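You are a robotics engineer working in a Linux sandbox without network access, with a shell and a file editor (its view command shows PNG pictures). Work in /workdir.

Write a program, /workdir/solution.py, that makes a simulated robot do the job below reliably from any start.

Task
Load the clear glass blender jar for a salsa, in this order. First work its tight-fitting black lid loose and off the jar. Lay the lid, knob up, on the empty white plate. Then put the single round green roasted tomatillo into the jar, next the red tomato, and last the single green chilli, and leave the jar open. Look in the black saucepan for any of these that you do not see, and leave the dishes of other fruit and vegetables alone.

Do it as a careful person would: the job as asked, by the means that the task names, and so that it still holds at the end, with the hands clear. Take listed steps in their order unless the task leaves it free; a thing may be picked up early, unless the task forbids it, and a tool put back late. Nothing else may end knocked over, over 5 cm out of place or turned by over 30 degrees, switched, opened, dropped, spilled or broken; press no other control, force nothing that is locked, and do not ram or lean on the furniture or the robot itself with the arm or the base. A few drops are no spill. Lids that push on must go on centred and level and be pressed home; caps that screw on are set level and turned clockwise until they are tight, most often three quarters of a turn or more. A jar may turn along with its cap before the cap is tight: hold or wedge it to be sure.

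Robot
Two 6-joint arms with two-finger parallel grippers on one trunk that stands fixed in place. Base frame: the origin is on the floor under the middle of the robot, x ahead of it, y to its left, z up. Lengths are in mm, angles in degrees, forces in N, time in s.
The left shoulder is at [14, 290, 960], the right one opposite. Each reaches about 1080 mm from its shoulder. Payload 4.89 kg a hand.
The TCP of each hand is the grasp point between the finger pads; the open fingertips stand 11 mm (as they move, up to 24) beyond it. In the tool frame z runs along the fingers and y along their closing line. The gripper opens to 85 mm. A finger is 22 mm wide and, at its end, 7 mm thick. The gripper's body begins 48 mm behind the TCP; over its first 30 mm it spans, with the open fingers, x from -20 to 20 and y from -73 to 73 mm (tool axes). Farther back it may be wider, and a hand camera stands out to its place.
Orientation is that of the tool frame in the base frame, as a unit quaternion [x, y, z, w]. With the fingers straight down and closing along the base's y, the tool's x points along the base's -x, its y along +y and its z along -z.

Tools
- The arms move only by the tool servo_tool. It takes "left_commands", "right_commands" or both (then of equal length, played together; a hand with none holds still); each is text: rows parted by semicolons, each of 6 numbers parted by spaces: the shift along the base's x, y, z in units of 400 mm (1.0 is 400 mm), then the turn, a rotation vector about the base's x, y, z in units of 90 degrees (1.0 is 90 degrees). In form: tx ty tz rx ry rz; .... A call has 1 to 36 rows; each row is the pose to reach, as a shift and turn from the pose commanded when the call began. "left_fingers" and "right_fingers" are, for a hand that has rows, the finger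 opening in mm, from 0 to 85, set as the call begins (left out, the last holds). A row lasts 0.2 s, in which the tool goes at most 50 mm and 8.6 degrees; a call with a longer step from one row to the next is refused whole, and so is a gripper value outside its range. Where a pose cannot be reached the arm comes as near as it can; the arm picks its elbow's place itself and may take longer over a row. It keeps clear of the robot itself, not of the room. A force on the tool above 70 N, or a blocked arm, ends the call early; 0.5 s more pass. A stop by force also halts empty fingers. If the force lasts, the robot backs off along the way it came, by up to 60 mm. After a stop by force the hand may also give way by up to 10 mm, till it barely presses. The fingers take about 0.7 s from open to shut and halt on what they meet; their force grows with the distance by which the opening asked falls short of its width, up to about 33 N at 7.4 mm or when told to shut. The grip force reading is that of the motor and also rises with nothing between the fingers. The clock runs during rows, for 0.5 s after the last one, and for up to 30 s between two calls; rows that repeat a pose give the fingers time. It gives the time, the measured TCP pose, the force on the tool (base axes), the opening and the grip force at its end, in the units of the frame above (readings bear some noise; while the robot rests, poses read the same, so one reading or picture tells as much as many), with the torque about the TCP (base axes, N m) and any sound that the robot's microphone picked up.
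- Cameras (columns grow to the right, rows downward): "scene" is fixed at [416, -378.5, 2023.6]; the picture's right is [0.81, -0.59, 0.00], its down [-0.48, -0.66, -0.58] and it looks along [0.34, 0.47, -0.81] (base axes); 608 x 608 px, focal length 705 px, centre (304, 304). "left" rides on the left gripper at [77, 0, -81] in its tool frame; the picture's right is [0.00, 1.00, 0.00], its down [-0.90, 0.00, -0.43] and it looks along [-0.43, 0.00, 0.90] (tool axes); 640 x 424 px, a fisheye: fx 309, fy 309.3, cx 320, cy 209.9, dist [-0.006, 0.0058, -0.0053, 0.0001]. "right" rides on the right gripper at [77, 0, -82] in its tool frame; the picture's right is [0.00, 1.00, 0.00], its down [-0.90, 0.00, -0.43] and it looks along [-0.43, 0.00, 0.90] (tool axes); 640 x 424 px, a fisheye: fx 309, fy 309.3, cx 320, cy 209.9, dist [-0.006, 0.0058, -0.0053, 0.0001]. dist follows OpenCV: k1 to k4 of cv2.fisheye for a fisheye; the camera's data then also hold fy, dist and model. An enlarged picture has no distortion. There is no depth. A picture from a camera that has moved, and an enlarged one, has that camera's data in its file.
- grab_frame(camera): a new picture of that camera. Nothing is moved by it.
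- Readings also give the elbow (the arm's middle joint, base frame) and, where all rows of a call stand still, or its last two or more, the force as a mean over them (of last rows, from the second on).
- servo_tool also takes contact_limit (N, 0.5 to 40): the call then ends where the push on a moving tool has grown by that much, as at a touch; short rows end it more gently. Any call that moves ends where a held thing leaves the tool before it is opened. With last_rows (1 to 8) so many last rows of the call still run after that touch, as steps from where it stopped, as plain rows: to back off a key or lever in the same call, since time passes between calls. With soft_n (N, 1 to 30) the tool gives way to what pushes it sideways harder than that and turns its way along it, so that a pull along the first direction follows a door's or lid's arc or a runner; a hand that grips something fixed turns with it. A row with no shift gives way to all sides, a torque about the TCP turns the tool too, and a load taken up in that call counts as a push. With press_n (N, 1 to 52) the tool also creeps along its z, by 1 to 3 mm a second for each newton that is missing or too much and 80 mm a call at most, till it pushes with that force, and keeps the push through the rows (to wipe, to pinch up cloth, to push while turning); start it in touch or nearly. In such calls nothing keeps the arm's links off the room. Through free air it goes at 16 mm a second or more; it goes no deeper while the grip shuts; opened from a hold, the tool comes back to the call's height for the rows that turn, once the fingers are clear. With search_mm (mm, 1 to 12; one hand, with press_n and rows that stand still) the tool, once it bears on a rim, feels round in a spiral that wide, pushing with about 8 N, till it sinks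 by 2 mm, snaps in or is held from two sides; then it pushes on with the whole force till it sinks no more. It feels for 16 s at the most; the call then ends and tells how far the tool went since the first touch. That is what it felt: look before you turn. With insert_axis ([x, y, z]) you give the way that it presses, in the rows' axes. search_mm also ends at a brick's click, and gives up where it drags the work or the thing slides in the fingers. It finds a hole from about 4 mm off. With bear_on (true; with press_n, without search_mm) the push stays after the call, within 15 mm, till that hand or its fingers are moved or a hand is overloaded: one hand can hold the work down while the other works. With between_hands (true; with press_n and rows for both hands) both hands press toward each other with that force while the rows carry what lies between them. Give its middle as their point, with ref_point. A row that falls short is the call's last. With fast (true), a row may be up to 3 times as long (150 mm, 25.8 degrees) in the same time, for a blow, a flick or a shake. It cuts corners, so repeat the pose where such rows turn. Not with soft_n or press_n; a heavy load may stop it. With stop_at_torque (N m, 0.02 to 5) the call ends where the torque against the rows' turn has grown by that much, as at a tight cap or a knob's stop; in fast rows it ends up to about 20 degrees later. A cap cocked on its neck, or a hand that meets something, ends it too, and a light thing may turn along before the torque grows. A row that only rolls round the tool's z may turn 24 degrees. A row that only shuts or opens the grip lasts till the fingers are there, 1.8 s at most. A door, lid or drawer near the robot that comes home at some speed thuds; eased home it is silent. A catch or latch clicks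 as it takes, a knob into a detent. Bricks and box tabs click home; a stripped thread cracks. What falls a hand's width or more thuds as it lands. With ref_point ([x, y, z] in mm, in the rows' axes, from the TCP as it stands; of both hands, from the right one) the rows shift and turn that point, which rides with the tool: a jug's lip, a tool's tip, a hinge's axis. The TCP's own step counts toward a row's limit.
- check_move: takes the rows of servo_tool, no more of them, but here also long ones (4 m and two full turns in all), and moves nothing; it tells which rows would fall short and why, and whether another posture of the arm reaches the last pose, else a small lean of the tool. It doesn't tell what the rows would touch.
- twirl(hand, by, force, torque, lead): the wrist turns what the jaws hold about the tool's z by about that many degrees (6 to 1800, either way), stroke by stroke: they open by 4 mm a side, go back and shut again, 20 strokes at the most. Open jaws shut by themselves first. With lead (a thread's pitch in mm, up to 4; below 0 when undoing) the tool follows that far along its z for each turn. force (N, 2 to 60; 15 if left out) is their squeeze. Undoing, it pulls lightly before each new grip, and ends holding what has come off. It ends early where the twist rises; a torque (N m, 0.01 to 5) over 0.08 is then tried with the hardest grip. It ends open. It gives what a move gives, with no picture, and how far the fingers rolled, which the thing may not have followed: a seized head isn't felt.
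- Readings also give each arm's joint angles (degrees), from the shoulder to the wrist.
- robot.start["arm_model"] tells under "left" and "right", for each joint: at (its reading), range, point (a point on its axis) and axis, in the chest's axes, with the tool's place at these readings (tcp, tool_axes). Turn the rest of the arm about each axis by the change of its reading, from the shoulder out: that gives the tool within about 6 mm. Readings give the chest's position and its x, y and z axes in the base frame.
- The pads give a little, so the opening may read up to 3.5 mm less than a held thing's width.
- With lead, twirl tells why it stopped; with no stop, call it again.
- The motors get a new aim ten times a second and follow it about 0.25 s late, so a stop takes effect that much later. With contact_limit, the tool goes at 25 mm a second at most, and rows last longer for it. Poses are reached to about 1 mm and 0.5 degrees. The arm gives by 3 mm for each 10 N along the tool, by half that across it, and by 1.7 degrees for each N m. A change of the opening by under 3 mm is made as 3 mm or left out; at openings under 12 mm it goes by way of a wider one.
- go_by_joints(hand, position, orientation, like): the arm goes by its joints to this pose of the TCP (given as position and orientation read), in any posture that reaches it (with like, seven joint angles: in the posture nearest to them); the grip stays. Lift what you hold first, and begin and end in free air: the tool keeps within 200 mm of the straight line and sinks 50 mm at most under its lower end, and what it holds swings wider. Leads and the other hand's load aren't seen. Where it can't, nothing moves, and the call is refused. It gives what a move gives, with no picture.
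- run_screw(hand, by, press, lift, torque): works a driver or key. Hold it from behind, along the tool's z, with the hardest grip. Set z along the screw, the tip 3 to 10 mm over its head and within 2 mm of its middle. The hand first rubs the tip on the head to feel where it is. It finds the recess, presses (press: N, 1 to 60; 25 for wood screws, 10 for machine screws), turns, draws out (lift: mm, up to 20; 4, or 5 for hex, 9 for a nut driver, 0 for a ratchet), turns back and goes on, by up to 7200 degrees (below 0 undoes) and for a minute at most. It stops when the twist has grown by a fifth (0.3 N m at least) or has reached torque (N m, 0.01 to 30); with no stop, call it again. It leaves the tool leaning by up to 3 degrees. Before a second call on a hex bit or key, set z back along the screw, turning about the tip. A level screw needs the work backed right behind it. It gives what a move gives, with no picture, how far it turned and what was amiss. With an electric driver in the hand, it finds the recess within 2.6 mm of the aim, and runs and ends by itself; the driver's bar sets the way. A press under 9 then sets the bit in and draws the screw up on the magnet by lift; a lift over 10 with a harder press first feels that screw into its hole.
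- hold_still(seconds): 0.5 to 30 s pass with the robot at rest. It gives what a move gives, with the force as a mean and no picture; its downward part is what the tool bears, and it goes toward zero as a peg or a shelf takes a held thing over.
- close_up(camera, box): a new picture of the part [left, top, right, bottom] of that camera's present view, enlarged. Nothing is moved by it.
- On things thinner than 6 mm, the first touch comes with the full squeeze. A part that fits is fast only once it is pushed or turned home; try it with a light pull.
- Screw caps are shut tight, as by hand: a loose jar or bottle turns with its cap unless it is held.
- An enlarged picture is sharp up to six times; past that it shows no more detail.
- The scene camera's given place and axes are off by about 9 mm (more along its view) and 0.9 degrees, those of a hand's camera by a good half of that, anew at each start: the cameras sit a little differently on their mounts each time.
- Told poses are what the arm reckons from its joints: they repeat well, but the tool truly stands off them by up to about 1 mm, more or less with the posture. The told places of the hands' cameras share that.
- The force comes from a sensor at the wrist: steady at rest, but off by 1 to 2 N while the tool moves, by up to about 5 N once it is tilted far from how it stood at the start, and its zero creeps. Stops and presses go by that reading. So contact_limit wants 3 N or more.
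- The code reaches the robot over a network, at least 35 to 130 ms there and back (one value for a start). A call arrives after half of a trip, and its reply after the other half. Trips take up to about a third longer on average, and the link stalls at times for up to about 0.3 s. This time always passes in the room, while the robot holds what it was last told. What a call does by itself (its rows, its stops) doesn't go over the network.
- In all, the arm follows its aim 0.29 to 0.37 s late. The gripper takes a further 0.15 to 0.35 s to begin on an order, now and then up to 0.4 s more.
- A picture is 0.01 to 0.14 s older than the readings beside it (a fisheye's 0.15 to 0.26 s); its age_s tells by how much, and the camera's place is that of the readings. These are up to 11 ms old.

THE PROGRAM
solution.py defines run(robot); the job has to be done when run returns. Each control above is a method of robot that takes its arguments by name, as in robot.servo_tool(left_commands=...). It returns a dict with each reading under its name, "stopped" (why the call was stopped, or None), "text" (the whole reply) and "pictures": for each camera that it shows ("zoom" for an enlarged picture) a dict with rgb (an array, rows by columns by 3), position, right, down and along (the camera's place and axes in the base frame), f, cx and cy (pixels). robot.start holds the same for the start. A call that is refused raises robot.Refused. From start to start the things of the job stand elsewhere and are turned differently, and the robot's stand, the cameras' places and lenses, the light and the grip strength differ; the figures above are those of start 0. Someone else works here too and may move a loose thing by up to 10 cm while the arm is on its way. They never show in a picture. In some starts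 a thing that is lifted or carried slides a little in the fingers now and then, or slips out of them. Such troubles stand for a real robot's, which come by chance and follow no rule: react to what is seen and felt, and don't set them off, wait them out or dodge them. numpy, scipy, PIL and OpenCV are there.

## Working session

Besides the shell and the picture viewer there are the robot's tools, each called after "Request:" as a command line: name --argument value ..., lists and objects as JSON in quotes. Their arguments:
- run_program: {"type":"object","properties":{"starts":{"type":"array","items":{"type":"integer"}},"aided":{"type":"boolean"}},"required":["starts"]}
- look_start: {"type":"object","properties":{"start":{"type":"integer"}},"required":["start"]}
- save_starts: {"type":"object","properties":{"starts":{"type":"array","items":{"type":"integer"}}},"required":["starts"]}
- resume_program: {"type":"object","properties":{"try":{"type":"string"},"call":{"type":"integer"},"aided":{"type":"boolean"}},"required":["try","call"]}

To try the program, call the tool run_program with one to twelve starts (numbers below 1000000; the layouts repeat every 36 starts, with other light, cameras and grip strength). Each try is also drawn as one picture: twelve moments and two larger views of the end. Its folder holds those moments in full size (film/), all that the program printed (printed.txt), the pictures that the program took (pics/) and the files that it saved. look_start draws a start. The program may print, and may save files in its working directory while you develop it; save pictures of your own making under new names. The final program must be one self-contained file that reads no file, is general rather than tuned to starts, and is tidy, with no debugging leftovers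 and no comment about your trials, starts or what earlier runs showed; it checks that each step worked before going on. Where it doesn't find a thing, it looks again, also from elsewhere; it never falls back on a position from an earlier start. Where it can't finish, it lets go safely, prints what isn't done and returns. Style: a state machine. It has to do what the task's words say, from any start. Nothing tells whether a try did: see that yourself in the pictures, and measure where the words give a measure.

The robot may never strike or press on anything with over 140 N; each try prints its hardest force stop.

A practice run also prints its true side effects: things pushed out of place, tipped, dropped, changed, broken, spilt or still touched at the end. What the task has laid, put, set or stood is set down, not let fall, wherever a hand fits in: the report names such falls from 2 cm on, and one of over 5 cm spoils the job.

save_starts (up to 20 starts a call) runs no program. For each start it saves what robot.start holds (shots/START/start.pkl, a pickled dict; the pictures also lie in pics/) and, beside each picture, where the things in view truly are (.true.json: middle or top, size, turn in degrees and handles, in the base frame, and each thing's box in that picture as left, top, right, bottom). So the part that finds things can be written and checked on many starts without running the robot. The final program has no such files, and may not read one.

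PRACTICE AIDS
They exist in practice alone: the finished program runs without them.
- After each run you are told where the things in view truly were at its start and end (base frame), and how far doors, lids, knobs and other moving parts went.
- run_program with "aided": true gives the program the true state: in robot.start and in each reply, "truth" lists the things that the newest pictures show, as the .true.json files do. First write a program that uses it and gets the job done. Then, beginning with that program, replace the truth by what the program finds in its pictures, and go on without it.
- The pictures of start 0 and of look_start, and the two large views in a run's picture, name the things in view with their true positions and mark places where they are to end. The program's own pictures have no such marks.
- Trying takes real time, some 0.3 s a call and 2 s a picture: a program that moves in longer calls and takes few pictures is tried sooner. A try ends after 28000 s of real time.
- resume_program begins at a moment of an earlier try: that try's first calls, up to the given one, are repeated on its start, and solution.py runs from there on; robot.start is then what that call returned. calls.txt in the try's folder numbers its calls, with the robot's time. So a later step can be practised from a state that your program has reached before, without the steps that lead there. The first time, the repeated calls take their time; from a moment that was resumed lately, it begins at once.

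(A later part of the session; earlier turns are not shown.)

```bash
cd /workdir && sed -n 320,450p src/g_job.py
```

```text
    def go(self, hand, position, frame, fingers=None):
        """Go to a pose in free air by a way that is clear of everything."""
        self.back_out(hand)
        goal = joints_for(hand, position, frame)
        if not np.isfinite(goal).all():
            raise Trouble(f"the {hand} arm is too short")
        for _ in range(3):
            if np.abs(goal - self.driver.joints(hand)).max() < 0.3:
                if fingers is not None and abs(fingers - self.driver.asked[hand]) > 1.0:
                    self.driver.fingers(hand, fingers)
                return
            way = self.way_to(hand, goal, max(self.driver.opening(hand), fingers or 0.0))
            arrived = self.driver.travel(hand, way, fingers=fingers)
            self.check_hold(hand)
            if arrived:
                return
        raise Trouble(f"the {hand} hand did not arrive")

    def way_to(self, hand, goal, opening):
        """A way that, if it can, also keeps off wherever the jar might have been moved to. Loads stay over the top."""
        start, space, least_x = self.driver.joints(hand), self.space(hand, opening), None
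        if self.load(hand) is not None:
            least_x = min(self.world.corner[0] + 60.0, arm_shape(hand, np.array([start, goal]))[0][:, 0].min() - 25.0)
        choices = [[(space, WAY_MARGIN, 0.12)], [(space, WAY_MARGIN / 2, 0.12)]]
        if self.world.jar is not None:
            zone = World(clutter=[(self.world.jar, RIM_R + MOVED, RIM_Z)])
            choices.insert(0, choices[0] + [(replace(space, world=zone, other=None), 0.0, 0.4)])
        for rules in choices:
            way = find_way(start, goal, rules, least_x)
            if way is not None:
                return way
        raise Trouble(f"there is no clear way for the {hand} hand")

    def go_to(self, hand, position, yaw, pitch):
        fingers = OPEN if self.load(hand) is None else None
        self.go(hand, np.array(position, float), tool_frames(yaw, pitch, 0.0), fingers)

    def rest(self, hand):
        self.go_to(hand, *REST[hand])

    def back_out(self, hand):
        """Leave the narrow place that the hand is in by the way it came."""
        goal, self.way_out[hand] = self.way_out[hand], None
        if goal is not None:
            for _ in range(2):
                if self.driver.line(hand, goal, step=30.0):
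                    break
            self.check_hold(hand)

    def check_hold(self, hand):
        if self.load(hand) is None:
            return
        opening, force = self.driver.opening(hand), self.driver.grip_force(hand)
        if force < 1.5 or opening < self.held.width - 12.0:
            self.lid_has_slipped |= self.held.kind is None
            self.held = self.attempt = None
            raise Trouble("the load has left the fingers")

    def come_near(self, hand, plan, measure, opening=None):
        """Go to the start of a reach and measure its aim from there, anew till the aim is where it was expected."""
        for tolerance in (7.0, 7.0, 12.0, 12.0, 15.0):
            reach = plan()
            if reach is None:
                raise Trouble(f"the {hand} hand cannot reach it")
            self.attempt = reach
            self.go(hand, reach.before, reach.frame, opening)
            shift = measure(hand)
            if shift is not None and norm(shift) < tolerance:
                return replace(reach, position=reach.position + shift)
        raise Trouble("its place is not steady")

    def enter(self, reach):
        """Go the last, straight way slowly, and no further than to a touch."""
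        hand = reach.hand
        self.way_out[hand] = reach.before
        if norm(self.driver.pose(hand)[0] - reach.before) > 2.0:
            self.driver.line(hand, reach.position + 0.85 * reach.way_out, reach.frame)
        for _ in range(2):
            self.driver.line(hand, reach.position, reach.frame, contact_limit=6.0)
            self.check_hold(hand)
            if norm(self.driver.pose(hand)[0] - reach.position) < 4.0:
                return
        raise Trouble(f"the {hand} hand met something")

    def lower(self, reach):
        """Lower the load till it is borne, near the height of the reach, and let go of it."""
        hand = reach.hand
        self.driver.line(hand, reach.position + 18.0 * UP, reach.frame, step=25.0)
        self.check_hold(hand)
        for _ in range(2):
            self.driver.line(hand, reach.position - 6.0 * UP, step=3.0, contact_limit=3.5)
            if self.driver.pose(hand)[0][2] < reach.position[2] + 7.0:
                break
        held, self.held = self.held, None
        position, frame = self.driver.pose(hand)
        self.driver.fingers(hand, held.width + (30.0 if held.kind is None else RELEASE_GAP))
        self.way_out[hand] = position + reach.way_out
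        return position + frame @ held.middle

    def take(self, hand, kind, middle, spheres):
        position, frame = self.driver.pose(hand)
        spheres = np.c_[(spheres[:, :3] - position) @ frame, spheres[:, 3]]
        self.held = Held(hand, kind, (middle - position) @ frame, spheres, frame, self.driver.opening(hand))

    def grip(self, hand, least, most, what):
        """Shut the fingers on something hard and check its width."""
        self.driver.fingers(hand, 0.0)
        if not least < self.driver.opening(hand) < most:
            raise Trouble(f"the fingers missed {what}")

    def squeeze(self, hand, kind):
        """Bring the fingers up to an ingredient, then shut them by just so much that they hold it unbruised."""
        for opening in kind.width + np.array([3.0, -5.7, -11.0]):
            self.driver.fingers(hand, opening)
            if self.driver.grip_force(hand) > 3.0 + 2.0 * (opening > kind.width):
                return
        raise Trouble(f"the fingers missed the {kind.name}")

    # ------------------------------------------------------------ the jar

    def knob_space(self, hand):
        return self.space(hand, OPEN).allowing(lid=10.0)

    def jar_grips(self, hand):
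        """The room for a hand that moves the jar, and its grips: on the shut jar's knob, or on the open one's wall."""
        if self.world.lid_is_on:
            return Space(self.world, hand, OPEN, allow={"lid": 10.0}), knob_grips(self.world.knob)
        return Space(self.world, hand, WALL_OPENING), rim_grips(self.world.jar)

    def seize_jar(self, hand, plan):
```

```bash
cd /workdir && cat src/d_plan.py
```

```text
# ---------------------------------------------------------------- choosing poses and ways

ROUND = np.arange(0.0, 360.0, 5.0)
RELEASE_GAP = 14.0


@dataclass
class Reach:
    """A tool pose, and the way (a shift) from it to the pose from which it is approached."""
    hand: str
    position: np.ndarray
    frame: np.ndarray
    way_out: np.ndarray
    score: float

    @property
    def before(self):
        return self.position + self.way_out


def score_of(reach):
    return -np.inf if reach is None else reach.score


def reach_ease(joints):
    """Up to 0 for postures that are well within the arm's ranges, lower near their ends."""
    slack = np.minimum(joints - JOINT_LOW, JOINT_HIGH - joints)
    return np.nan_to_num((np.minimum(slack - (10, 10, 14, 10, 12, 10), 0.0) * (1, 1, 0.6, 1, 0.5, 0.4)).sum(-1),
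                         nan=-1e3)


def best_reach(space, positions, frames, ways_out, merit, least, plenty, now=None):
    """Of many poses, the one with the best sum of merit, clearance (from least to plenty) and ease, or None."""
    joints = joints_for(space.hand, positions, frames)
    merit = merit + reach_ease(joints) - space.doubt(positions, frames)
    if now is not None:
        merit = merit - 0.025 * np.nan_to_num(np.abs(joints - now)).max(-1)
    order = np.flatnonzero(within_range(joints))
    order = order[np.argsort(-merit[order])]
    ways_out = np.broadcast_to(ways_out, positions.shape)
    best = None
    for first in range(0, len(order), 250):
        rows = order[first:first + 250]
        if best is not None and merit[rows[0]] + plenty <= best.score:
            break
        room = space.along(positions[rows], frames[rows], [ways_out[rows] * s for s in (0, 0.2, 0.45, 0.7, 1)])
        score = np.where(room >= least, merit[rows] + np.minimum(room, plenty), -np.inf)
        top = np.argmax(score)
        if np.isfinite(score[top]) and (best is None or score[top] > best.score):
            row = rows[top]
            best = Reach(space.hand, positions[row], frames[row], ways_out[row], score[top])
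    return best


def frames_toward(hand, point, pitches, rolls, spread=80, step=10):
    """Tool frames that head roughly from the arm toward a point, with their pitch."""
    ahead = bearing(point - arm_base(hand))
    yaw, pitch, roll = grid(ahead + np.arange(-spread, spread + 1, step), pitches, rolls)
    return tool_frames(yaw, pitch, roll), pitch


def pinch_positions(middle, frames, width, floor, gap):
    """TCP positions that put a thing's middle between the pads, raised till the fingertips clear its floor."""
    positions = middle - frames[..., 2] * (fingertip(width) - 14.0)
    lowest = positions[:, 2] + (frames[:, 2, :] @ pad_corners(width).T).min(-1)
    return positions + np.maximum(floor + gap - lowest, 0.0)[:, None] * UP


def spread_for(kind):
    """The opening with which an ingredient is approached."""
    return max(kind.width + 23.0, 56.0)


def plan_pick(space, item, now=None):
    """The best way to pinch an ingredient across its waist."""
    kind = item.kind
    space = replace(space, opening=spread_for(kind)).allowing(**{kind.name: 6.0})
    frames, pitch = frames_toward(space.hand, item.middle, np.arange(25, 101, 5), np.arange(-180, 180, 5), 90, 7.5)
    closing = frames[..., 1]
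    slope = np.degrees(np.arcsin(np.abs(closing[:, 2])))
    askew = np.degrees(np.arcsin(np.abs(unit(closing * (1, 1, 0)) @ heading(item.yaw)))) * kind.is_long
    keep = (slope < 0.55 * kind.height) & (askew < (42.0 if kind is CHILLI else 22.0))
    frames, pitch, slope, askew = frames[keep], pitch[keep], slope[keep], askew[keep]
    positions = pinch_positions(item.middle, frames, kind.width, item.middle[2] - kind.height / 2, 3.0)
    merit = -0.04 * slope ** 2 - 0.015 * askew ** 2 - 0.08 * np.abs(pitch - 85.0)
    options = []
    for way_out, bonus in ((-90.0 * frames[..., 2], 0.0), (75.0 * UP, -3.0)):
        hidden = is_hidden(space.world, positions + way_out + frames @ CAMERA_PLACE, item.middle)
        options.append(best_reach(space, positions, frames, way_out, merit + bonus - 8.0 * hidden, 3.0, 14.0, now))
    return max(options, key=score_of)


def is_hidden(world, cameras, point):
    """Whether the pan's wall stands between each camera and the point."""
    if world.pan is None:
        return np.zeros(len(cameras), bool)
    sight = point + np.linspace(0.12, 0.8, 18)[:, None, None] * (cameras - point)
    return world.distances(sight)["pan"]().min(0) < 14.0


def plan_drop(space, kind, held, now=None):
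    """The best pose, as deep as the hand fits, from which an ingredient (at `held` in the tool frame) is let go."""
    jar = space.world.jar
    frames, _ = frames_toward(space.hand, jar, np.arange(15, 91, 7.5), np.arange(-180, 180, 15), 60, 15)
    frames = frames[np.abs(frames[:, 2, 1]) < 0.3]
    room = RIM_R - JAR_WALL - kind.length / 2 - 8.0
    index, height, short = grid(np.arange(len(frames)), RIM_Z + np.array([-70, -55, -40, -25, -10, 5, 20, 35]),
                                np.array([0.0, 0.5, 1.0]) * min(room, 30.0))
    frames = frames[index.astype(int)]
    toward_arm = unit((arm_base(space.hand) - jar) * (1, 1, 0))
    middles = at_height(jar, 0.0) + height[:, None] * UP + short[:, None] * toward_arm
    ways_out = np.maximum(RIM_Z + kind.height / 2 + 35.0 - height, 25.0)[:, None] * UP
    merit = -0.09 * (height - RIM_Z) - 0.15 * short
    space = replace(space, opening=kind.width + RELEASE_GAP)
    return best_reach(space, middles - frames @ held, frames, ways_out, merit, 7.0, 14.0, now)


def plan_look(space, aim, cameras, merit, now=None):
    """The best pose that has the hand's camera at one of these places and the aim in the clear part of its picture."""
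    frames, _ = frames_toward(space.hand, aim, np.arange(10, 101, 6), [0, 180], 90, 15)
    index, place = (a.astype(int) for a in grid(np.arange(len(frames)), np.arange(len(cameras))))
    frames, cameras = frames[index], cameras[place]
    right, down, along = CAMERA_AXES @ np.einsum("ni,nij->jn", unit(aim - cameras), frames)
    keep = (along > 0.0) & (np.abs(right) < 0.17) & (-0.4 < down) & (down < 0.33)
    positions = cameras - frames @ CAMERA_PLACE
    return best_reach(space, positions[keep], frames[keep], np.zeros(3), merit[place][keep], 16.0, 30.0, now)


def plan_peek(space, now=None):
    """A pose from which the camera looks down through the jar's mouth."""
    jar = space.world.jar
    height, short = grid([110, 140, 170, 200], [0, 20, 40, 60])
    cameras = (at_height(jar, RIM_Z) + height[:, None] * UP
               + short[:, None] * unit((arm_base(space.hand) - jar) * (1, 1, 0)))
    return plan_look(space, at_height(jar, COLLAR_Z), cameras, -0.15 * short - 0.03 * height, now)


def plan_search(space, aim, now=None):
    """A pose from which the camera looks at a spot on the worktop as steeply as it can, past the jar."""
    height, angle, aside = grid([300, 400], ROUND[::6], [0, 120, 240, 360])
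    cameras = aim + height[:, None] * UP + aside[:, None] * heading(angle)
    sight = aim + np.linspace(0.1, 0.9, 12)[:, None, None] * (cameras - aim)
    clear = post_distance(sight, space.world.jar, RIM_R, KNOB_Z).min(0) > 0.0
    return plan_look(space, aim, cameras[clear], -0.05 * aside[clear], now)


def plan_put(space, spots, merit, held, frame, now=None):
    """The best pose that brings the point `held` of the tool to one of the spots, tilted as in the given frame."""
    spot, turn = grid(np.arange(len(spots)), ROUND[::2])
    spot, frames = spot.astype(int), yawed(turn) @ frame
    return best_reach(space, spots[spot] - frames @ held, frames, 60.0 * UP, merit[spot], 2.0, 14.0, now)


@dataclass
class Grips:
    """A few ways to grip something that stands round an upright axis, each at all the bearings in ROUND."""
    positions: np.ndarray
    frames: np.ndarray
    ways_out: np.ndarray
    merit: np.ndarray

    @classmethod
    def about(cls, axis, positions, frames, ways_out, merit):
        turns = yawed(ROUND)
        return cls(axis + np.einsum("aij,kj->kai", turns, positions - axis), turns @ frames[:, None],
                   np.einsum("aij,kj->kai", turns, ways_out), merit[:, None] + 0.0 * ROUND)

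    def rate(self, space, shifts=(0.0,)):
        """Clearance and ease of each grip and of its way in, the least over the given shifts."""
        positions, frames, ways = (a.reshape(-1, *a.shape[2:]) for a in (self.positions, self.frames, self.ways_out))
        room = np.min([space.along(positions + shift, frames, [ways * s for s in (0, 0.3, 0.65, 1)])
                       for shift in shifts], 0)
        ease = np.min([reach_ease(joints_for(space.hand, positions + shift + ways * s, frames))
                       for shift in shifts for s in (0, 1)], 0) - space.doubt(positions, frames)
        return room.reshape(self.merit.shape), ease.reshape(self.merit.shape)

    def scores(self, room, ease):
        return np.where(room >= 5.0, self.merit + np.minimum(room, 14.0) + ease, -np.inf)

    def best(self, hand, scores, now=None):
        if now is not None:
            scores = scores - 0.025 * np.nan_to_num(np.abs(joints_for(hand, self.positions, self.frames) - now)).max(-1)
        top = np.unravel_index(np.argmax(scores), scores.shape)
        if not np.isfinite(scores[top]):
            return None
        return Reach(hand, self.positions[top], self.frames[top], self.ways_out[top], scores[top])


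def knob_grips(knob):
    """Flat grips with the camera below begin farther off and higher, so that the lid is not seen edge on."""
    pitch, roll = grid([30, 40, 50, 60, 70, 80, 90], [0, 180])
    frames = tool_frames(0.0, pitch, roll)
    positions = pinch_positions(knob, frames, 2 * KNOB_R, knob[2] - KNOB_Z + LID_Z, 5.0)
    flat = (np.maximum(50.0 - pitch, 0.0) * (roll == 0))[:, None]
    ways_out = 2.8 * flat * UP - (85.0 + 2.0 * flat) * frames[..., 2]
    return Grips.about(knob, positions, frames, ways_out, -0.2 * (90.0 - pitch))


def handle_grips(jar):
    """Grips on the handle's upright bar; the second index is the handle's bearing."""
    askew, pitch, roll = grid([-12, 0, 12], [8, 18, 30, 42], [0, 180])
    frames = tool_frames(180.0 + askew, pitch, roll)
    bar = at_height(jar + HANDLE_R * heading(0.0), HANDLE_Z)
    merit = -0.3 * np.abs(askew) - 0.1 * np.abs(pitch - 18.0)
    return Grips.about(jar, bar - 6.0 * frames[..., 2], frames, -90.0 * frames[..., 2], merit)


def rim_grips(jar):
    """Grips with one finger inside the jar's wall and one outside it, as deep as the fingers' links allow."""
    yaw, pitch, roll = grid([-90, 90], [35, 43, 52, 62, 75, 90], [0, 180])
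    frames = Rotation.from_euler("y", WALL_LEAN, degrees=True).as_matrix() @ tool_frames(yaw, pitch, roll)
    sin, cos = np.sin(np.radians(pitch))[:, None], np.cos(np.radians(pitch))[:, None]
    wall = at_height(jar + (RIM_R - 3.0) * heading(0.0), RIM_Z)
    positions = (wall + np.maximum(10.0 + 12.0 * cos - 23.0 * sin, -2.0) * UP
                 - np.maximum(24.0 * cos - 11.0 * sin - 3.0, 0.0) * heading(yaw))
    return Grips.about(jar, positions, frames, 24.0 * sin * UP - 32.0 * frames[..., 2], -0.3 * (90.0 - pitch))


def plan_stroke(space, grips, wanted, now=None):
    """A grip from which the jar can be turned as far as may be toward the wanted angle, and how far that is."""
    sense, step = int(np.sign(wanted)), ROUND[1]
    at_start = grips.scores(*grips.rate(space))
    on_the_way = grips.scores(*grips.rate(space.allowing(handle=TOUCH)))
    joints = joints_for(space.hand, grips.positions, grips.frames)
    on_the_way[~(np.abs(joints - np.roll(joints, sense, 1)).max(-1) < 25.0)] = -np.inf
    best, worst = (None, 0.0), at_start
    for count in range(1, int(np.ceil(abs(wanted) / step)) + 1):
        worst = np.minimum(worst, np.roll(on_the_way, -sense * count, 1))
        angle = min(count * step, abs(wanted))
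        reach = grips.best(space.hand, worst + 0.35 * angle + 6.0 * (angle == abs(wanted)), now)
        if score_of(reach) > score_of(best[0]):
            best = reach, sense * angle
    return best


def find_way(start, goal, rules, least_x=None):
    """Joint angles to pass from start to goal, or None.

    Each rule is (space, margin, slope): the way keeps the margin clear in that space, except near an end that has
    less, from where the clearance must grow by the slope.
    """
    hand, ends = rules[0][0].hand, np.array([start, goal])
    end_places = arm_shape(hand, ends)[0]
    ends = np.clip(ends, JOINT_LOW, JOINT_HIGH)
    end_rooms = [space.clearance(ends) for space, _, _ in rules]

    def is_free(joints):
        positions = arm_shape(hand, joints)[0]
        free = np.ones(len(joints), bool) if least_x is None else positions[:, 0] >= least_x
        for (space, margin, slope), room in zip(rules, end_rooms):
            eased = room - 1.5 + slope * norm(positions[free, None] - end_places)
            free[free] = space.clearance(joints[free]) >= np.minimum(margin, eased.min(-1))
        return free

    def edge_is_free(a, b):
        count = int(np.abs(b - a) @ (1, 1, 0.7, 0.4, 0.35, 0.15) / 1.3) + 3
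        joints = a + np.linspace(0, 1, count)[:, None] * (b - a)
        return is_free(joints[2::5]).all() and is_free(joints).all()

    if edge_is_free(*ends):
        return [start, goal]
    rise, back, aside = grid([0, 60, 130, 220, 320], [0, 80, 180, 300], [-100, 0, 100])
    nodes = []
    for share in (0.0, 0.5, 1.0):
        place, frame, _ = arm_shape(hand, ends[0] + share * (ends[1] - ends[0]))
        ahead = bearing(place - arm_base(hand))
        shifts = rise[:, None] * UP - back[:, None] * heading(ahead) + aside[:, None] * heading(ahead + 90.0)
        nodes.append(joints_for(hand, place + shifts, frame))
    nodes = np.vstack(nodes)
    nodes = nodes[within_range(nodes)]
    nodes = np.vstack([ends, nodes[is_free(nodes)]])
    positions = arm_shape(hand, nodes)[0]
    cost = norm(positions[:, None] - positions) + 1.5 * np.abs(nodes[:, None] - nodes).max(-1) + 40.0
    queue, came_from, tested = [(cost[0, 1], 0.0, 0, 0)], {}, 0
    while queue and tested < 1500:
        _, so_far, node, parent = heapq.heappop(queue)
        if node in came_from:
            continue
        tested += 1
        if node != parent and not edge_is_free(nodes[parent], nodes[node]):
            continue
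        came_from[node] = parent
        if node == 1:
            way = [1]
            while way[-1] != 0:
                way.append(came_from[way[-1]])
            return [start] + [nodes[i] for i in way[-2:0:-1]] + [goal]
        for other in range(len(nodes)):
            if other not in came_from:
                length = so_far + cost[node, other]
                heapq.heappush(queue, (length + 1.4 * cost[other, 1] * (other != 1), length, other, node))
    return None
```

```bash
cd /workdir && cat src/a_head.py src/c_world.py
```

```text
"""Load the blender jar for a salsa.

The lid is pulled off by its knob while the other hand holds the jar's handle, and is laid on the plate.
Then the tomatillo, the tomato and the chilli go into the jar, in that order.

Lengths are in mm, angles in degrees and forces in N, all in the robot's base frame.
"""
import heapq
from collections import Counter
from dataclasses import dataclass, field, replace
from enum import Enum
from functools import partial

import cv2
import numpy as np
from scipy.spatial.transform import Rotation

# ---------------------------------------------------------------- the kitchen and its things

COUNTER_X, COUNTER_Z = 480.0, 900.0  # nothing of the kitchen is nearer than COUNTER_X
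STOVE_Z, GRATE_Z, STOVE_RIM = 926.0, 946.0, 30.0
CUPBOARD_X, CUPBOARD_Z = 900.0, 1500.0
CLUTTER_Z = 1200.0  # bottles and the like are taken to be this tall

COLLAR_R, COLLAR_Z = 49.0, 930.0
RIM_R, RIM_Z = 73.0, 1135.0
CONTENTS_Z = 985.0  # the loaded jar is filled to about here
JAR_WALL, WALL_LEAN = 6.0, 5.5
HANDLE_R, HANDLE_Z, HANDLE_HALF = 106.5, 1051.0, 9.0
HANDLE_CORNERS = ((76.0, 1117.0), (110.8, 1112.0), (102.0, 988.0), (62.0, 978.0))  # radius and height
LID_R, LID_Z = 76.0, 1149.0
KNOB_R, KNOB_Z = 20.5, 1168.0
LID_HEIGHT = 41.0  # from the lid's underside to the middle of its knob
PLATE_R, PLATE_Z, PLATE_WELL_Z = 106.0, 922.0, 904.0
PAN_R, PAN_Z, PAN_FLOOR_R, PAN_FLOOR_Z = 107.0, 1035.0, 97.0, 947.0


@dataclass(frozen=True)
class Kind:
    """What an ingredient is like."""
    name: str
    length: float
    width: float
    height: float
    reds: tuple     # the range of log(red / green) on it, less that of the counter
    yellows: tuple  # the same for log(green / blue)
    tone: tuple     # the weights of log red, green and blue in which it exceeds what it lies on

    @property
    def is_long(self):
        return self.length > 1.2 * self.width


TOMATILLO = Kind("tomatillo", 37.0, 36.0, 34.0, (-0.2, -0.02), (0.05, 0.5), (-3.0, 9.0, -6.0))
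TOMATO = Kind("tomato", 68.0, 47.0, 50.0, (0.4, 1.4), (-0.15, 0.25), (3.5, -3.5, 0.0))
CHILLI = Kind("chilli", 66.0, 26.0, 24.0, (-0.8, -0.2), (-0.04, 0.6), (-6.0, 8.0, -2.0))
RECIPE = (TOMATILLO, TOMATO, CHILLI)

# ---------------------------------------------------------------- geometry

UP = np.array([0.0, 0.0, 1.0])


def norm(v):
    return np.linalg.norm(v, axis=-1)


def dot(a, b):
    return (a * b).sum(-1)


def unit(v):
    return v / np.maximum(norm(v), 1e-9)[..., None]


def wrap(angle):
    return (angle + 180.0) % 360.0 - 180.0


def heading(yaw):
    """The level unit vector(s) at this angle from the base's x."""
    yaw = np.radians(yaw)
    return np.stack([np.cos(yaw), np.sin(yaw), np.zeros_like(yaw)], -1)


def bearing(v):
    return np.degrees(np.arctan2(v[..., 1], v[..., 0]))


def at_height(point, z):
    return np.array([point[0], point[1], z], float)


def yawed(angle):
    """Rotation matrices about the vertical."""
    x = heading(np.asarray(angle, float))
    return np.stack([x, np.cross(UP, x), np.broadcast_to(UP, x.shape)], -1)


def grid(*axes):
    """Every combination of the given values, as one flat array for each."""
    return [a.ravel() for a in np.meshgrid(*(np.asarray(a, float) for a in axes), indexing="ij")]


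def tool_frames(yaw, pitch, roll):
    """Tool frames whose fingers head to yaw and dip by pitch; at roll 0 the camera is on the lower side."""
    yaw, pitch, roll = np.broadcast_arrays(*(np.asarray(a, float) for a in (yaw, pitch, roll)))
    pitch, roll = np.radians(pitch)[..., None], np.radians(roll)[..., None]
    z = heading(yaw) * np.cos(pitch) - UP * np.sin(pitch)
    side = heading(yaw + 90.0)
    x = np.cross(side, z) * np.cos(roll) + side * np.sin(roll)
    return np.stack([x, np.cross(z, x), z], -1)


def turn_between(a, b):
    """The angle between two (stacks of) frames."""
    return np.degrees(np.arccos(np.clip(((a * b).sum((-1, -2)) - 1.0) / 2.0, -1.0, 1.0)))


def segment_distance(points, a, b):
    a, b = np.asarray(a, float), np.asarray(b, float)
    share = np.clip(dot(points - a, b - a) / max(dot(b - a, b - a), 1e-9), 0.0, 1.0)
    return norm(points - a - share[..., None] * (b - a))


def post_distance(points, middle, radius, top):
    """Signed distance to an upright cylinder."""
    out = norm(points[..., :2] - middle[:2]) - radius
    over = points[..., 2] - top
    return np.hypot(np.maximum(out, 0.0), np.maximum(over, 0.0)) + np.minimum(np.maximum(out, over), 0.0)


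def sphere_distance(points, middles, radii):
    """Signed distance to the nearest of some spheres."""
    squares = (dot(points, points)[..., None] - 2.0 * points @ np.swapaxes(middles, -1, -2)
               + dot(middles, middles)[..., None, :])
    return (np.sqrt(np.maximum(squares, 0.0)) - radii).min(-1)


def profile(points, middle):
    """Radius and height of points about an upright axis."""
    return np.stack([norm(points[..., :2] - middle[:2]), points[..., 2]], -1)


# ---------------------------------------------------------------- what is known about the room

@dataclass
class Item:
    """An ingredient where it lies."""
    kind: Kind
    middle: np.ndarray
    yaw: float = 0.0

    def core(self):
        half = heading(self.yaw) * (self.kind.length - self.kind.width) / 2
        return self.middle - half, self.middle + half

    def distance(self, points):
        return segment_distance(points, *self.core()) - self.kind.width / 2

    def spheres(self):
        return np.c_[np.linspace(*self.core(), 3), np.full(3, self.kind.width / 2)]


def lid_spheres(knob):
    rings = [knob + radius * heading(np.arange(0.0, 360.0, step)) - 29.0 * UP for radius, step in ((66, 18), (35, 60))]
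    return np.c_[np.vstack(rings), np.full(26, 12.0)]


def jar_spheres(jar):
    return jar + np.linspace(20.0, 250.0, 8)[:, None] * UP, np.linspace(55.0, 80.0, 8)


@dataclass
class World:
    jar: np.ndarray = None      # a point of the jar's axis
    handle: float = None        # the bearing of its handle
    knob: np.ndarray = None     # the middle of the lid's knob, None while the lid is held
    plate: np.ndarray = None
    pan: np.ndarray = None
    corner: np.ndarray = None   # where the counter's front meets the stove, which lies at smaller y
    items: dict = field(default_factory=dict)
    clutter: list = field(default_factory=list)  # upright cylinders: (middle, radius, top)
    failed: list = field(default_factory=list)   # the reaches with which a step has gone wrong

    @property
    def lid_is_on(self):
        return self.knob is not None and self.knob[2] > RIM_Z

    @property
    def lid_is_laid(self):
        return (self.knob is not None and self.plate is not None and not self.lid_is_on
                and norm(self.knob[:2] - self.plate[:2]) < PLATE_R - LID_R)

    def without(self, kind):
        return replace(self, items={k: item for k, item in self.items.items() if k != kind})

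    def with_jar_at(self, jar):
        return replace(self, jar=jar, knob=at_height(jar, KNOB_Z) if self.lid_is_on else self.knob)

    def gap(self, points, *but):
        """The distance from points to the nearest thing, leaving out those named."""
        return np.min([distance() for name, distance in self.distances(points).items() if name not in but], 0)

    def has_room_to_slide(self, shift):
        """Whether the jar would stay on the counter and clear of other things."""
        around = heading(np.arange(0.0, 360.0, 15.0))
        toward_handle = around if self.handle is None else heading(np.array([self.handle]))
        hull = [radius * around + height * UP for radius, height in ((COLLAR_R, 12.0), (60.0, 90.0), (LID_R, 240.0))]
        hull += [(out + HANDLE_HALF) * toward_handle + (z - COUNTER_Z) * UP for out, z in HANDLE_CORNERS]
        way = np.linspace(self.jar, self.jar + shift, 8)[:, None] + np.vstack(hull)
        room = self.gap(way, "counter", "jar", "handle", "lid", "knob").min(-1)
        stays_on_top = (self.jar + shift)[0] >= min(self.corner[0] + COLLAR_R + 10.0, self.jar[0])
        return stays_on_top and room.min() >= min(15.0, room[0] - 1.0)

    def ground(self, points):
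        """The height of what things at these places lie on."""
        height = np.where(points[..., 1] < self.corner[1] - STOVE_RIM, GRATE_Z, COUNTER_Z)
        for middle, radius, floor in ((self.pan, PAN_R, PAN_FLOOR_Z), (self.plate, PLATE_R - 10.0, PLATE_WELL_Z)):
            if middle is not None:
                height = np.where(norm(points[..., :2] - middle[:2]) < radius, floor, height)
        return height

    def distances(self, points):
        """Functions, by the obstacle's name, that give the distance from these points to it."""
        x, y, z = points[..., 0], points[..., 1], points[..., 2]
        parts = {"counter": lambda: np.maximum(z - COUNTER_Z, COUNTER_X - x),
                 "cupboard": lambda: np.maximum(CUPBOARD_X - x, CUPBOARD_Z - z)}
        if self.corner is not None:
            beside = y - self.corner[1]
            parts["stove"] = lambda: np.maximum(np.minimum(np.maximum(z - STOVE_Z, beside),
                                                           np.maximum(z - GRATE_Z, beside + STOVE_RIM)), COUNTER_X - x)
        if self.jar is not None:
            parts["jar"] = lambda: self.jar_distance(points)
            parts["handle"] = lambda: self.handle_distance(points)
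        if self.knob is not None:
            parts["lid"] = lambda: np.maximum(post_distance(points, self.knob, LID_R, self.knob[2] - KNOB_Z + LID_Z),
                                              self.knob[2] - LID_HEIGHT - z)
            parts["knob"] = lambda: np.maximum(post_distance(points, self.knob, KNOB_R, self.knob[2] + 5.0),
                                               self.knob[2] - LID_HEIGHT - z)
        if self.plate is not None:
            parts["plate"] = lambda: post_distance(points, self.plate, PLATE_R, PLATE_Z)
        if self.pan is not None:
            parts["pan"] = lambda: segment_distance(profile(points, self.pan), (PAN_FLOOR_R, PAN_FLOOR_Z),
                                                    (PAN_R - 2.0, PAN_Z - 2.0)) - 2.5
        if self.clutter:
            parts["clutter"] = lambda: np.min([post_distance(points, *post) for post in self.clutter], 0)
        for kind, item in self.items.items():
            parts[kind.name] = lambda item=item: item.distance(points)
        return parts

    def jar_distance(self, points):
        half = JAR_WALL / 2
        return segment_distance(profile(points, self.jar), (COLLAR_R + 1.0 - half, COUNTER_Z),
                                (RIM_R - half, RIM_Z - half)) - half

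    def handle_distance(self, points):
        """While the handle's bearing is unknown, it counts as standing all round the jar."""
        flat, aside = profile(points, self.jar), 0.0
        if self.handle is not None:
            offset = points - self.jar
            flat = np.stack([offset @ heading(self.handle), points[..., 2]], -1)
            aside = offset @ heading(self.handle + 90.0)
        gaps = [segment_distance(flat, a, b) for a, b in zip(HANDLE_CORNERS, HANDLE_CORNERS[1:])]
        return np.hypot(np.min(gaps, 0), aside) - HANDLE_HALF


ARM_GAP = 12.0      # extra room between the two arms
OWN_GAP = 24.0      # the room that a hand needs to its own forearm
TOUCH = np.inf      # the allowance for an obstacle that may be touched
PAD_EASE = 12.0     # the pads may come this much nearer to the worktop than to things whose places are measured


@dataclass
class Space:
    """The room that one arm has, with its fingers at one opening and, perhaps, a load."""
    world: World
    hand: str
    opening: float
    other: tuple = None         # the other arm's spheres
    load: np.ndarray = None
    allow: dict = field(default_factory=dict)  # by an obstacle's name, how much nearer it may be approached

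    def allowing(self, **allow):
        return replace(self, allow={**self.allow, **allow})

    def doubt(self, positions, frames):
        """A cost for each pose that is like those with which steps have gone wrong."""
        return sum(6.0 * ((norm(positions - reach.position) < 50.0) & (turn_between(frames, reach.frame) < 24.0))
                   for reach in self.world.failed if reach.hand == self.hand)

    def clearance(self, joints):
        """The least gap to any obstacle, for each row of joint angles; very low where they are out of range."""
        result = np.full(len(joints), -1e3)
        usable = np.flatnonzero(within_range(joints))
        for first in range(0, len(usable), 400):
            rows = usable[first:first + 400]
            middles, radii = body_spheres(self.hand, joints[rows], self.opening, self.load)
            ease = PAD_EASE * (radii < 4.0)
            gaps = [distance() + self.allow.get(name, 0.0) + (ease if name in ("counter", "stove") else 0.0)
                    for name, distance in self.world.distances(middles).items() if self.allow.get(name) != TOUCH]
            if self.other is not None:
                gaps.append(sphere_distance(middles, *self.other) - ARM_GAP)
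            own = sphere_distance(middles[:, HAND_SPHERES], middles[:, FOREARM_SPHERES], radii[FOREARM_SPHERES])
            own = (own - radii[HAND_SPHERES]).min(-1) - OWN_GAP  # it rests on the joints alone, so a little is plenty
            result[rows] = np.minimum((np.min(gaps, 0) - radii).min(-1), 4.0 * own)
        return result

    def along(self, positions, frames, shifts):
        """For each pose, the least clearance while the tool is moved by each of the shifts in turn."""
        least, before = np.full(len(positions), np.inf), None
        for shift in shifts:
            joints = joints_for(self.hand, positions + shift, frames)
            if before is not None:
                least[~(np.abs(joints - before).max(-1) < 60.0)] = -1e3
            alive = least > -5.0
            least[alive] = np.minimum(least[alive], self.clearance(joints[alive]))
            before = joints
        return least
```

View /workdir/runs/070_start360/film.png

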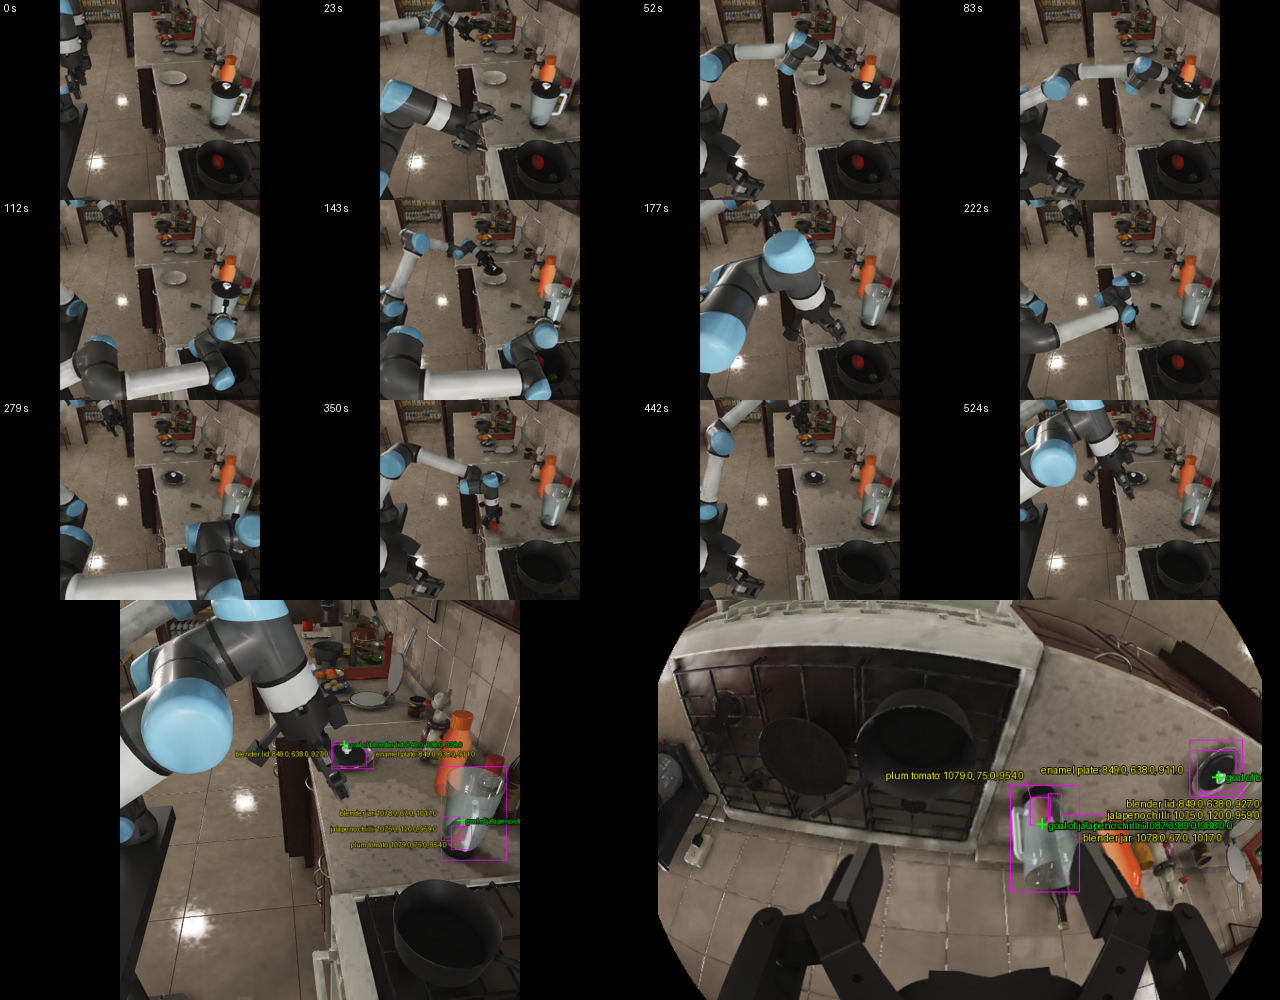

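```bash
cd /workdir && grep -n -E "STATE|find_jar|find_knob|find_handle|Could" runs/070_start360/trace.txt | head -70; cat dev/hook_far.py; cat dev/hard.sh; cat dev/mc.sh
```

```text
2:STATE calibrate t=0
24:STATE survey t=23
35:  SEE find_knob  [1020.    99.2 1168. ]  0.7 err 2
36:  SEE find_handle  -17.0  0.47 err -5
40:STATE turn_jar t=38
44:  SEE find_knob  [1022.9   98.6 1168. ]  0.7 err 1
52:  SEE find_knob  [1024.5   97.6 1168. ]  0.62 err 1
53:STATE turn_jar t=72
56:  SEE find_knob  [1024.4   98.4 1168. ]  0.7 err 1
63:  SEE find_knob  [1024.7   98.2 1168. ]  0.64 err 1
64:STATE pull_lid t=92
70:  SEE find_jar  [1024.6   97.6  900. ]  0.62 err 2
71:  SEE find_handle  -114.2  0.71 err -0
75:  SEE find_jar  [1024.6   97.6  900. ]  0.62 err 2
76:  SEE find_handle  -114.0  0.74 err 0
81:  SEE find_knob  [1026.3   98.1 1168. ]  0.68 err 2
90:STATE lay_lid t=139
102:  SEE find_knob  [848.3 637.1 945. ]  0.6 err 1
103:STATE turn_back t=159
108:  SEE find_jar  [1084.4   90.5  900. ]  0.52 err 3
109:Could not turn the jar back: the left hand cannot reach it.
110:STATE recover t=168
111:STATE survey t=168
122:  SEE find_knob  [848.1 636.9 945. ]  0.7 err 1
123:  SEE find_jar  [1085.6   88.7  900. ]  0.6 err 2
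124:  SEE find_handle  -112.3  0.64 err -0
128:STATE turn_back t=180
130:Could not turn the jar back: the left hand cannot reach it.
131:STATE recover t=185
132:STATE survey t=185
143:  SEE find_knob  [847.5 637.2 945. ]  0.7 err 2
144:  SEE find_jar  [1086.3   89.   900. ]  0.61 err 1
145:  SEE find_handle  -112.3  0.64 err -0
149:STATE pick t=195
159:STATE deliver t=214
160:STATE set_down t=214
166:STATE pick t=226
176:STATE deliver t=247
180:  SEE find_jar  [1085.3   89.4  900. ]  0.62 err 2
184:STATE peek t=256
185:STATE survey t=256
196:  SEE find_knob  [847.5 636.6 945. ]  0.7 err 2
197:  SEE find_jar  [1086.1   89.2  900. ]  0.61 err 1
198:  SEE find_handle  -112.1  0.63 err -0
207:  SEE find_knob  [847.4 636.6 945. ]  0.7 err 2
208:  SEE find_jar  [1086.4   88.6  900. ]  0.63 err 1
209:  SEE find_handle  -112.3  0.64 err -0
218:  SEE find_knob  [848.1 636.4 945. ]  0.69 err 2
219:  SEE find_jar  [1084.6   89.4  900. ]  0.57 err 2
220:  SEE find_handle  -111.2  0.7 err 1
229:  SEE find_knob  [848.  636.3 945. ]  0.69 err 2
230:  SEE find_jar  [1084.5   89.3  900. ]  0.57 err 3
231:  SEE find_handle  -111.4  0.74 err 1
235:STATE pick t=299
245:STATE deliver t=323
246:STATE set_down t=323
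252:STATE pick t=334
262:STATE deliver t=355
266:  SEE find_jar  [1085.6   88.7  900. ]  0.63 err 2
270:STATE peek t=365
271:STATE survey t=365
282:  SEE find_knob  [847.4 636.1 945. ]  0.7 err 2
283:  SEE find_jar  [1085.5   88.6  900. ]  0.61 err 2
284:  SEE find_handle  -112.1  0.64 err -0
292:  SEE find_knob  [847.3 636.1 945. ]  0.71 err 3
293:  SEE find_jar  [1085.9   89.4  900. ]  0.62 err 1
294:  SEE find_handle  -111.8  0.65 err 0
302:  SEE find_knob  [848.  635.9 945. ]  0.69 err 2
303:  SEE find_jar  [1084.5   89.6  900. ]  0.56 err 3
304:  SEE find_handle  -110.8  0.7 err 1


# ======================= DEV: pretend that the jar has gone out of the right hand's reach =======================
_FAR=[]
_drop0=plan_drop
def plan_drop(space,*a,**k):
    return None if _FAR and space.hand=='right' else _drop0(space,*a,**k)
_mj0=Job.measure_jar
def _mj(self,hand):
    s=_mj0(self,hand)
    if _R.state=='deliver' and not _FAR and hand=='right':
        _FAR.append(1); print('FAR'); return None
    return s
Job.measure_jar=_mj
#!/bin/bash
# hard.sh first_round last_round layouts...
cd /workdir; export NOISE=1 MODE=${MODE:-none}; f=$1; l=$2; shift 2; A=(); for k in $(seq $f $l); do for x in "$@"; do A+=($((k*36+x))); done; done
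a=(); b=(); for i in "${!A[@]}"; do if ((i%2)); then a+=(${A[$i]}); else b+=(${A[$i]}); fi; done
python dev/mock.py ${a[@]} > /tmp/h0 2>&1 & python dev/mock.py ${b[@]} > /tmp/h1 2>&1; wait
cat /tmp/h0 /tmp/h1 | awk '{print $1%36, $0}' | sort -n | grep -v "| clock.*troubles 0" | cut -c1-300; cat /tmp/h0 /tmp/h1 | wc -l
#!/bin/bash
# mc.sh mode first last
cd /workdir; export MODE=$1
(python dev/mock.py $(seq $2 2 $3) > /tmp/mc0 2>&1 & python dev/mock.py $(seq $(($2+1)) 2 $3) > /tmp/mc1 2>&1; wait)
cat /tmp/mc0 /tmp/mc1 | sort -n > /tmp/mc_$1.txt; wc -l < /tmp/mc_$1.txt; grep -v "| clock" /tmp/mc_$1.txt | cut -c1-330
```

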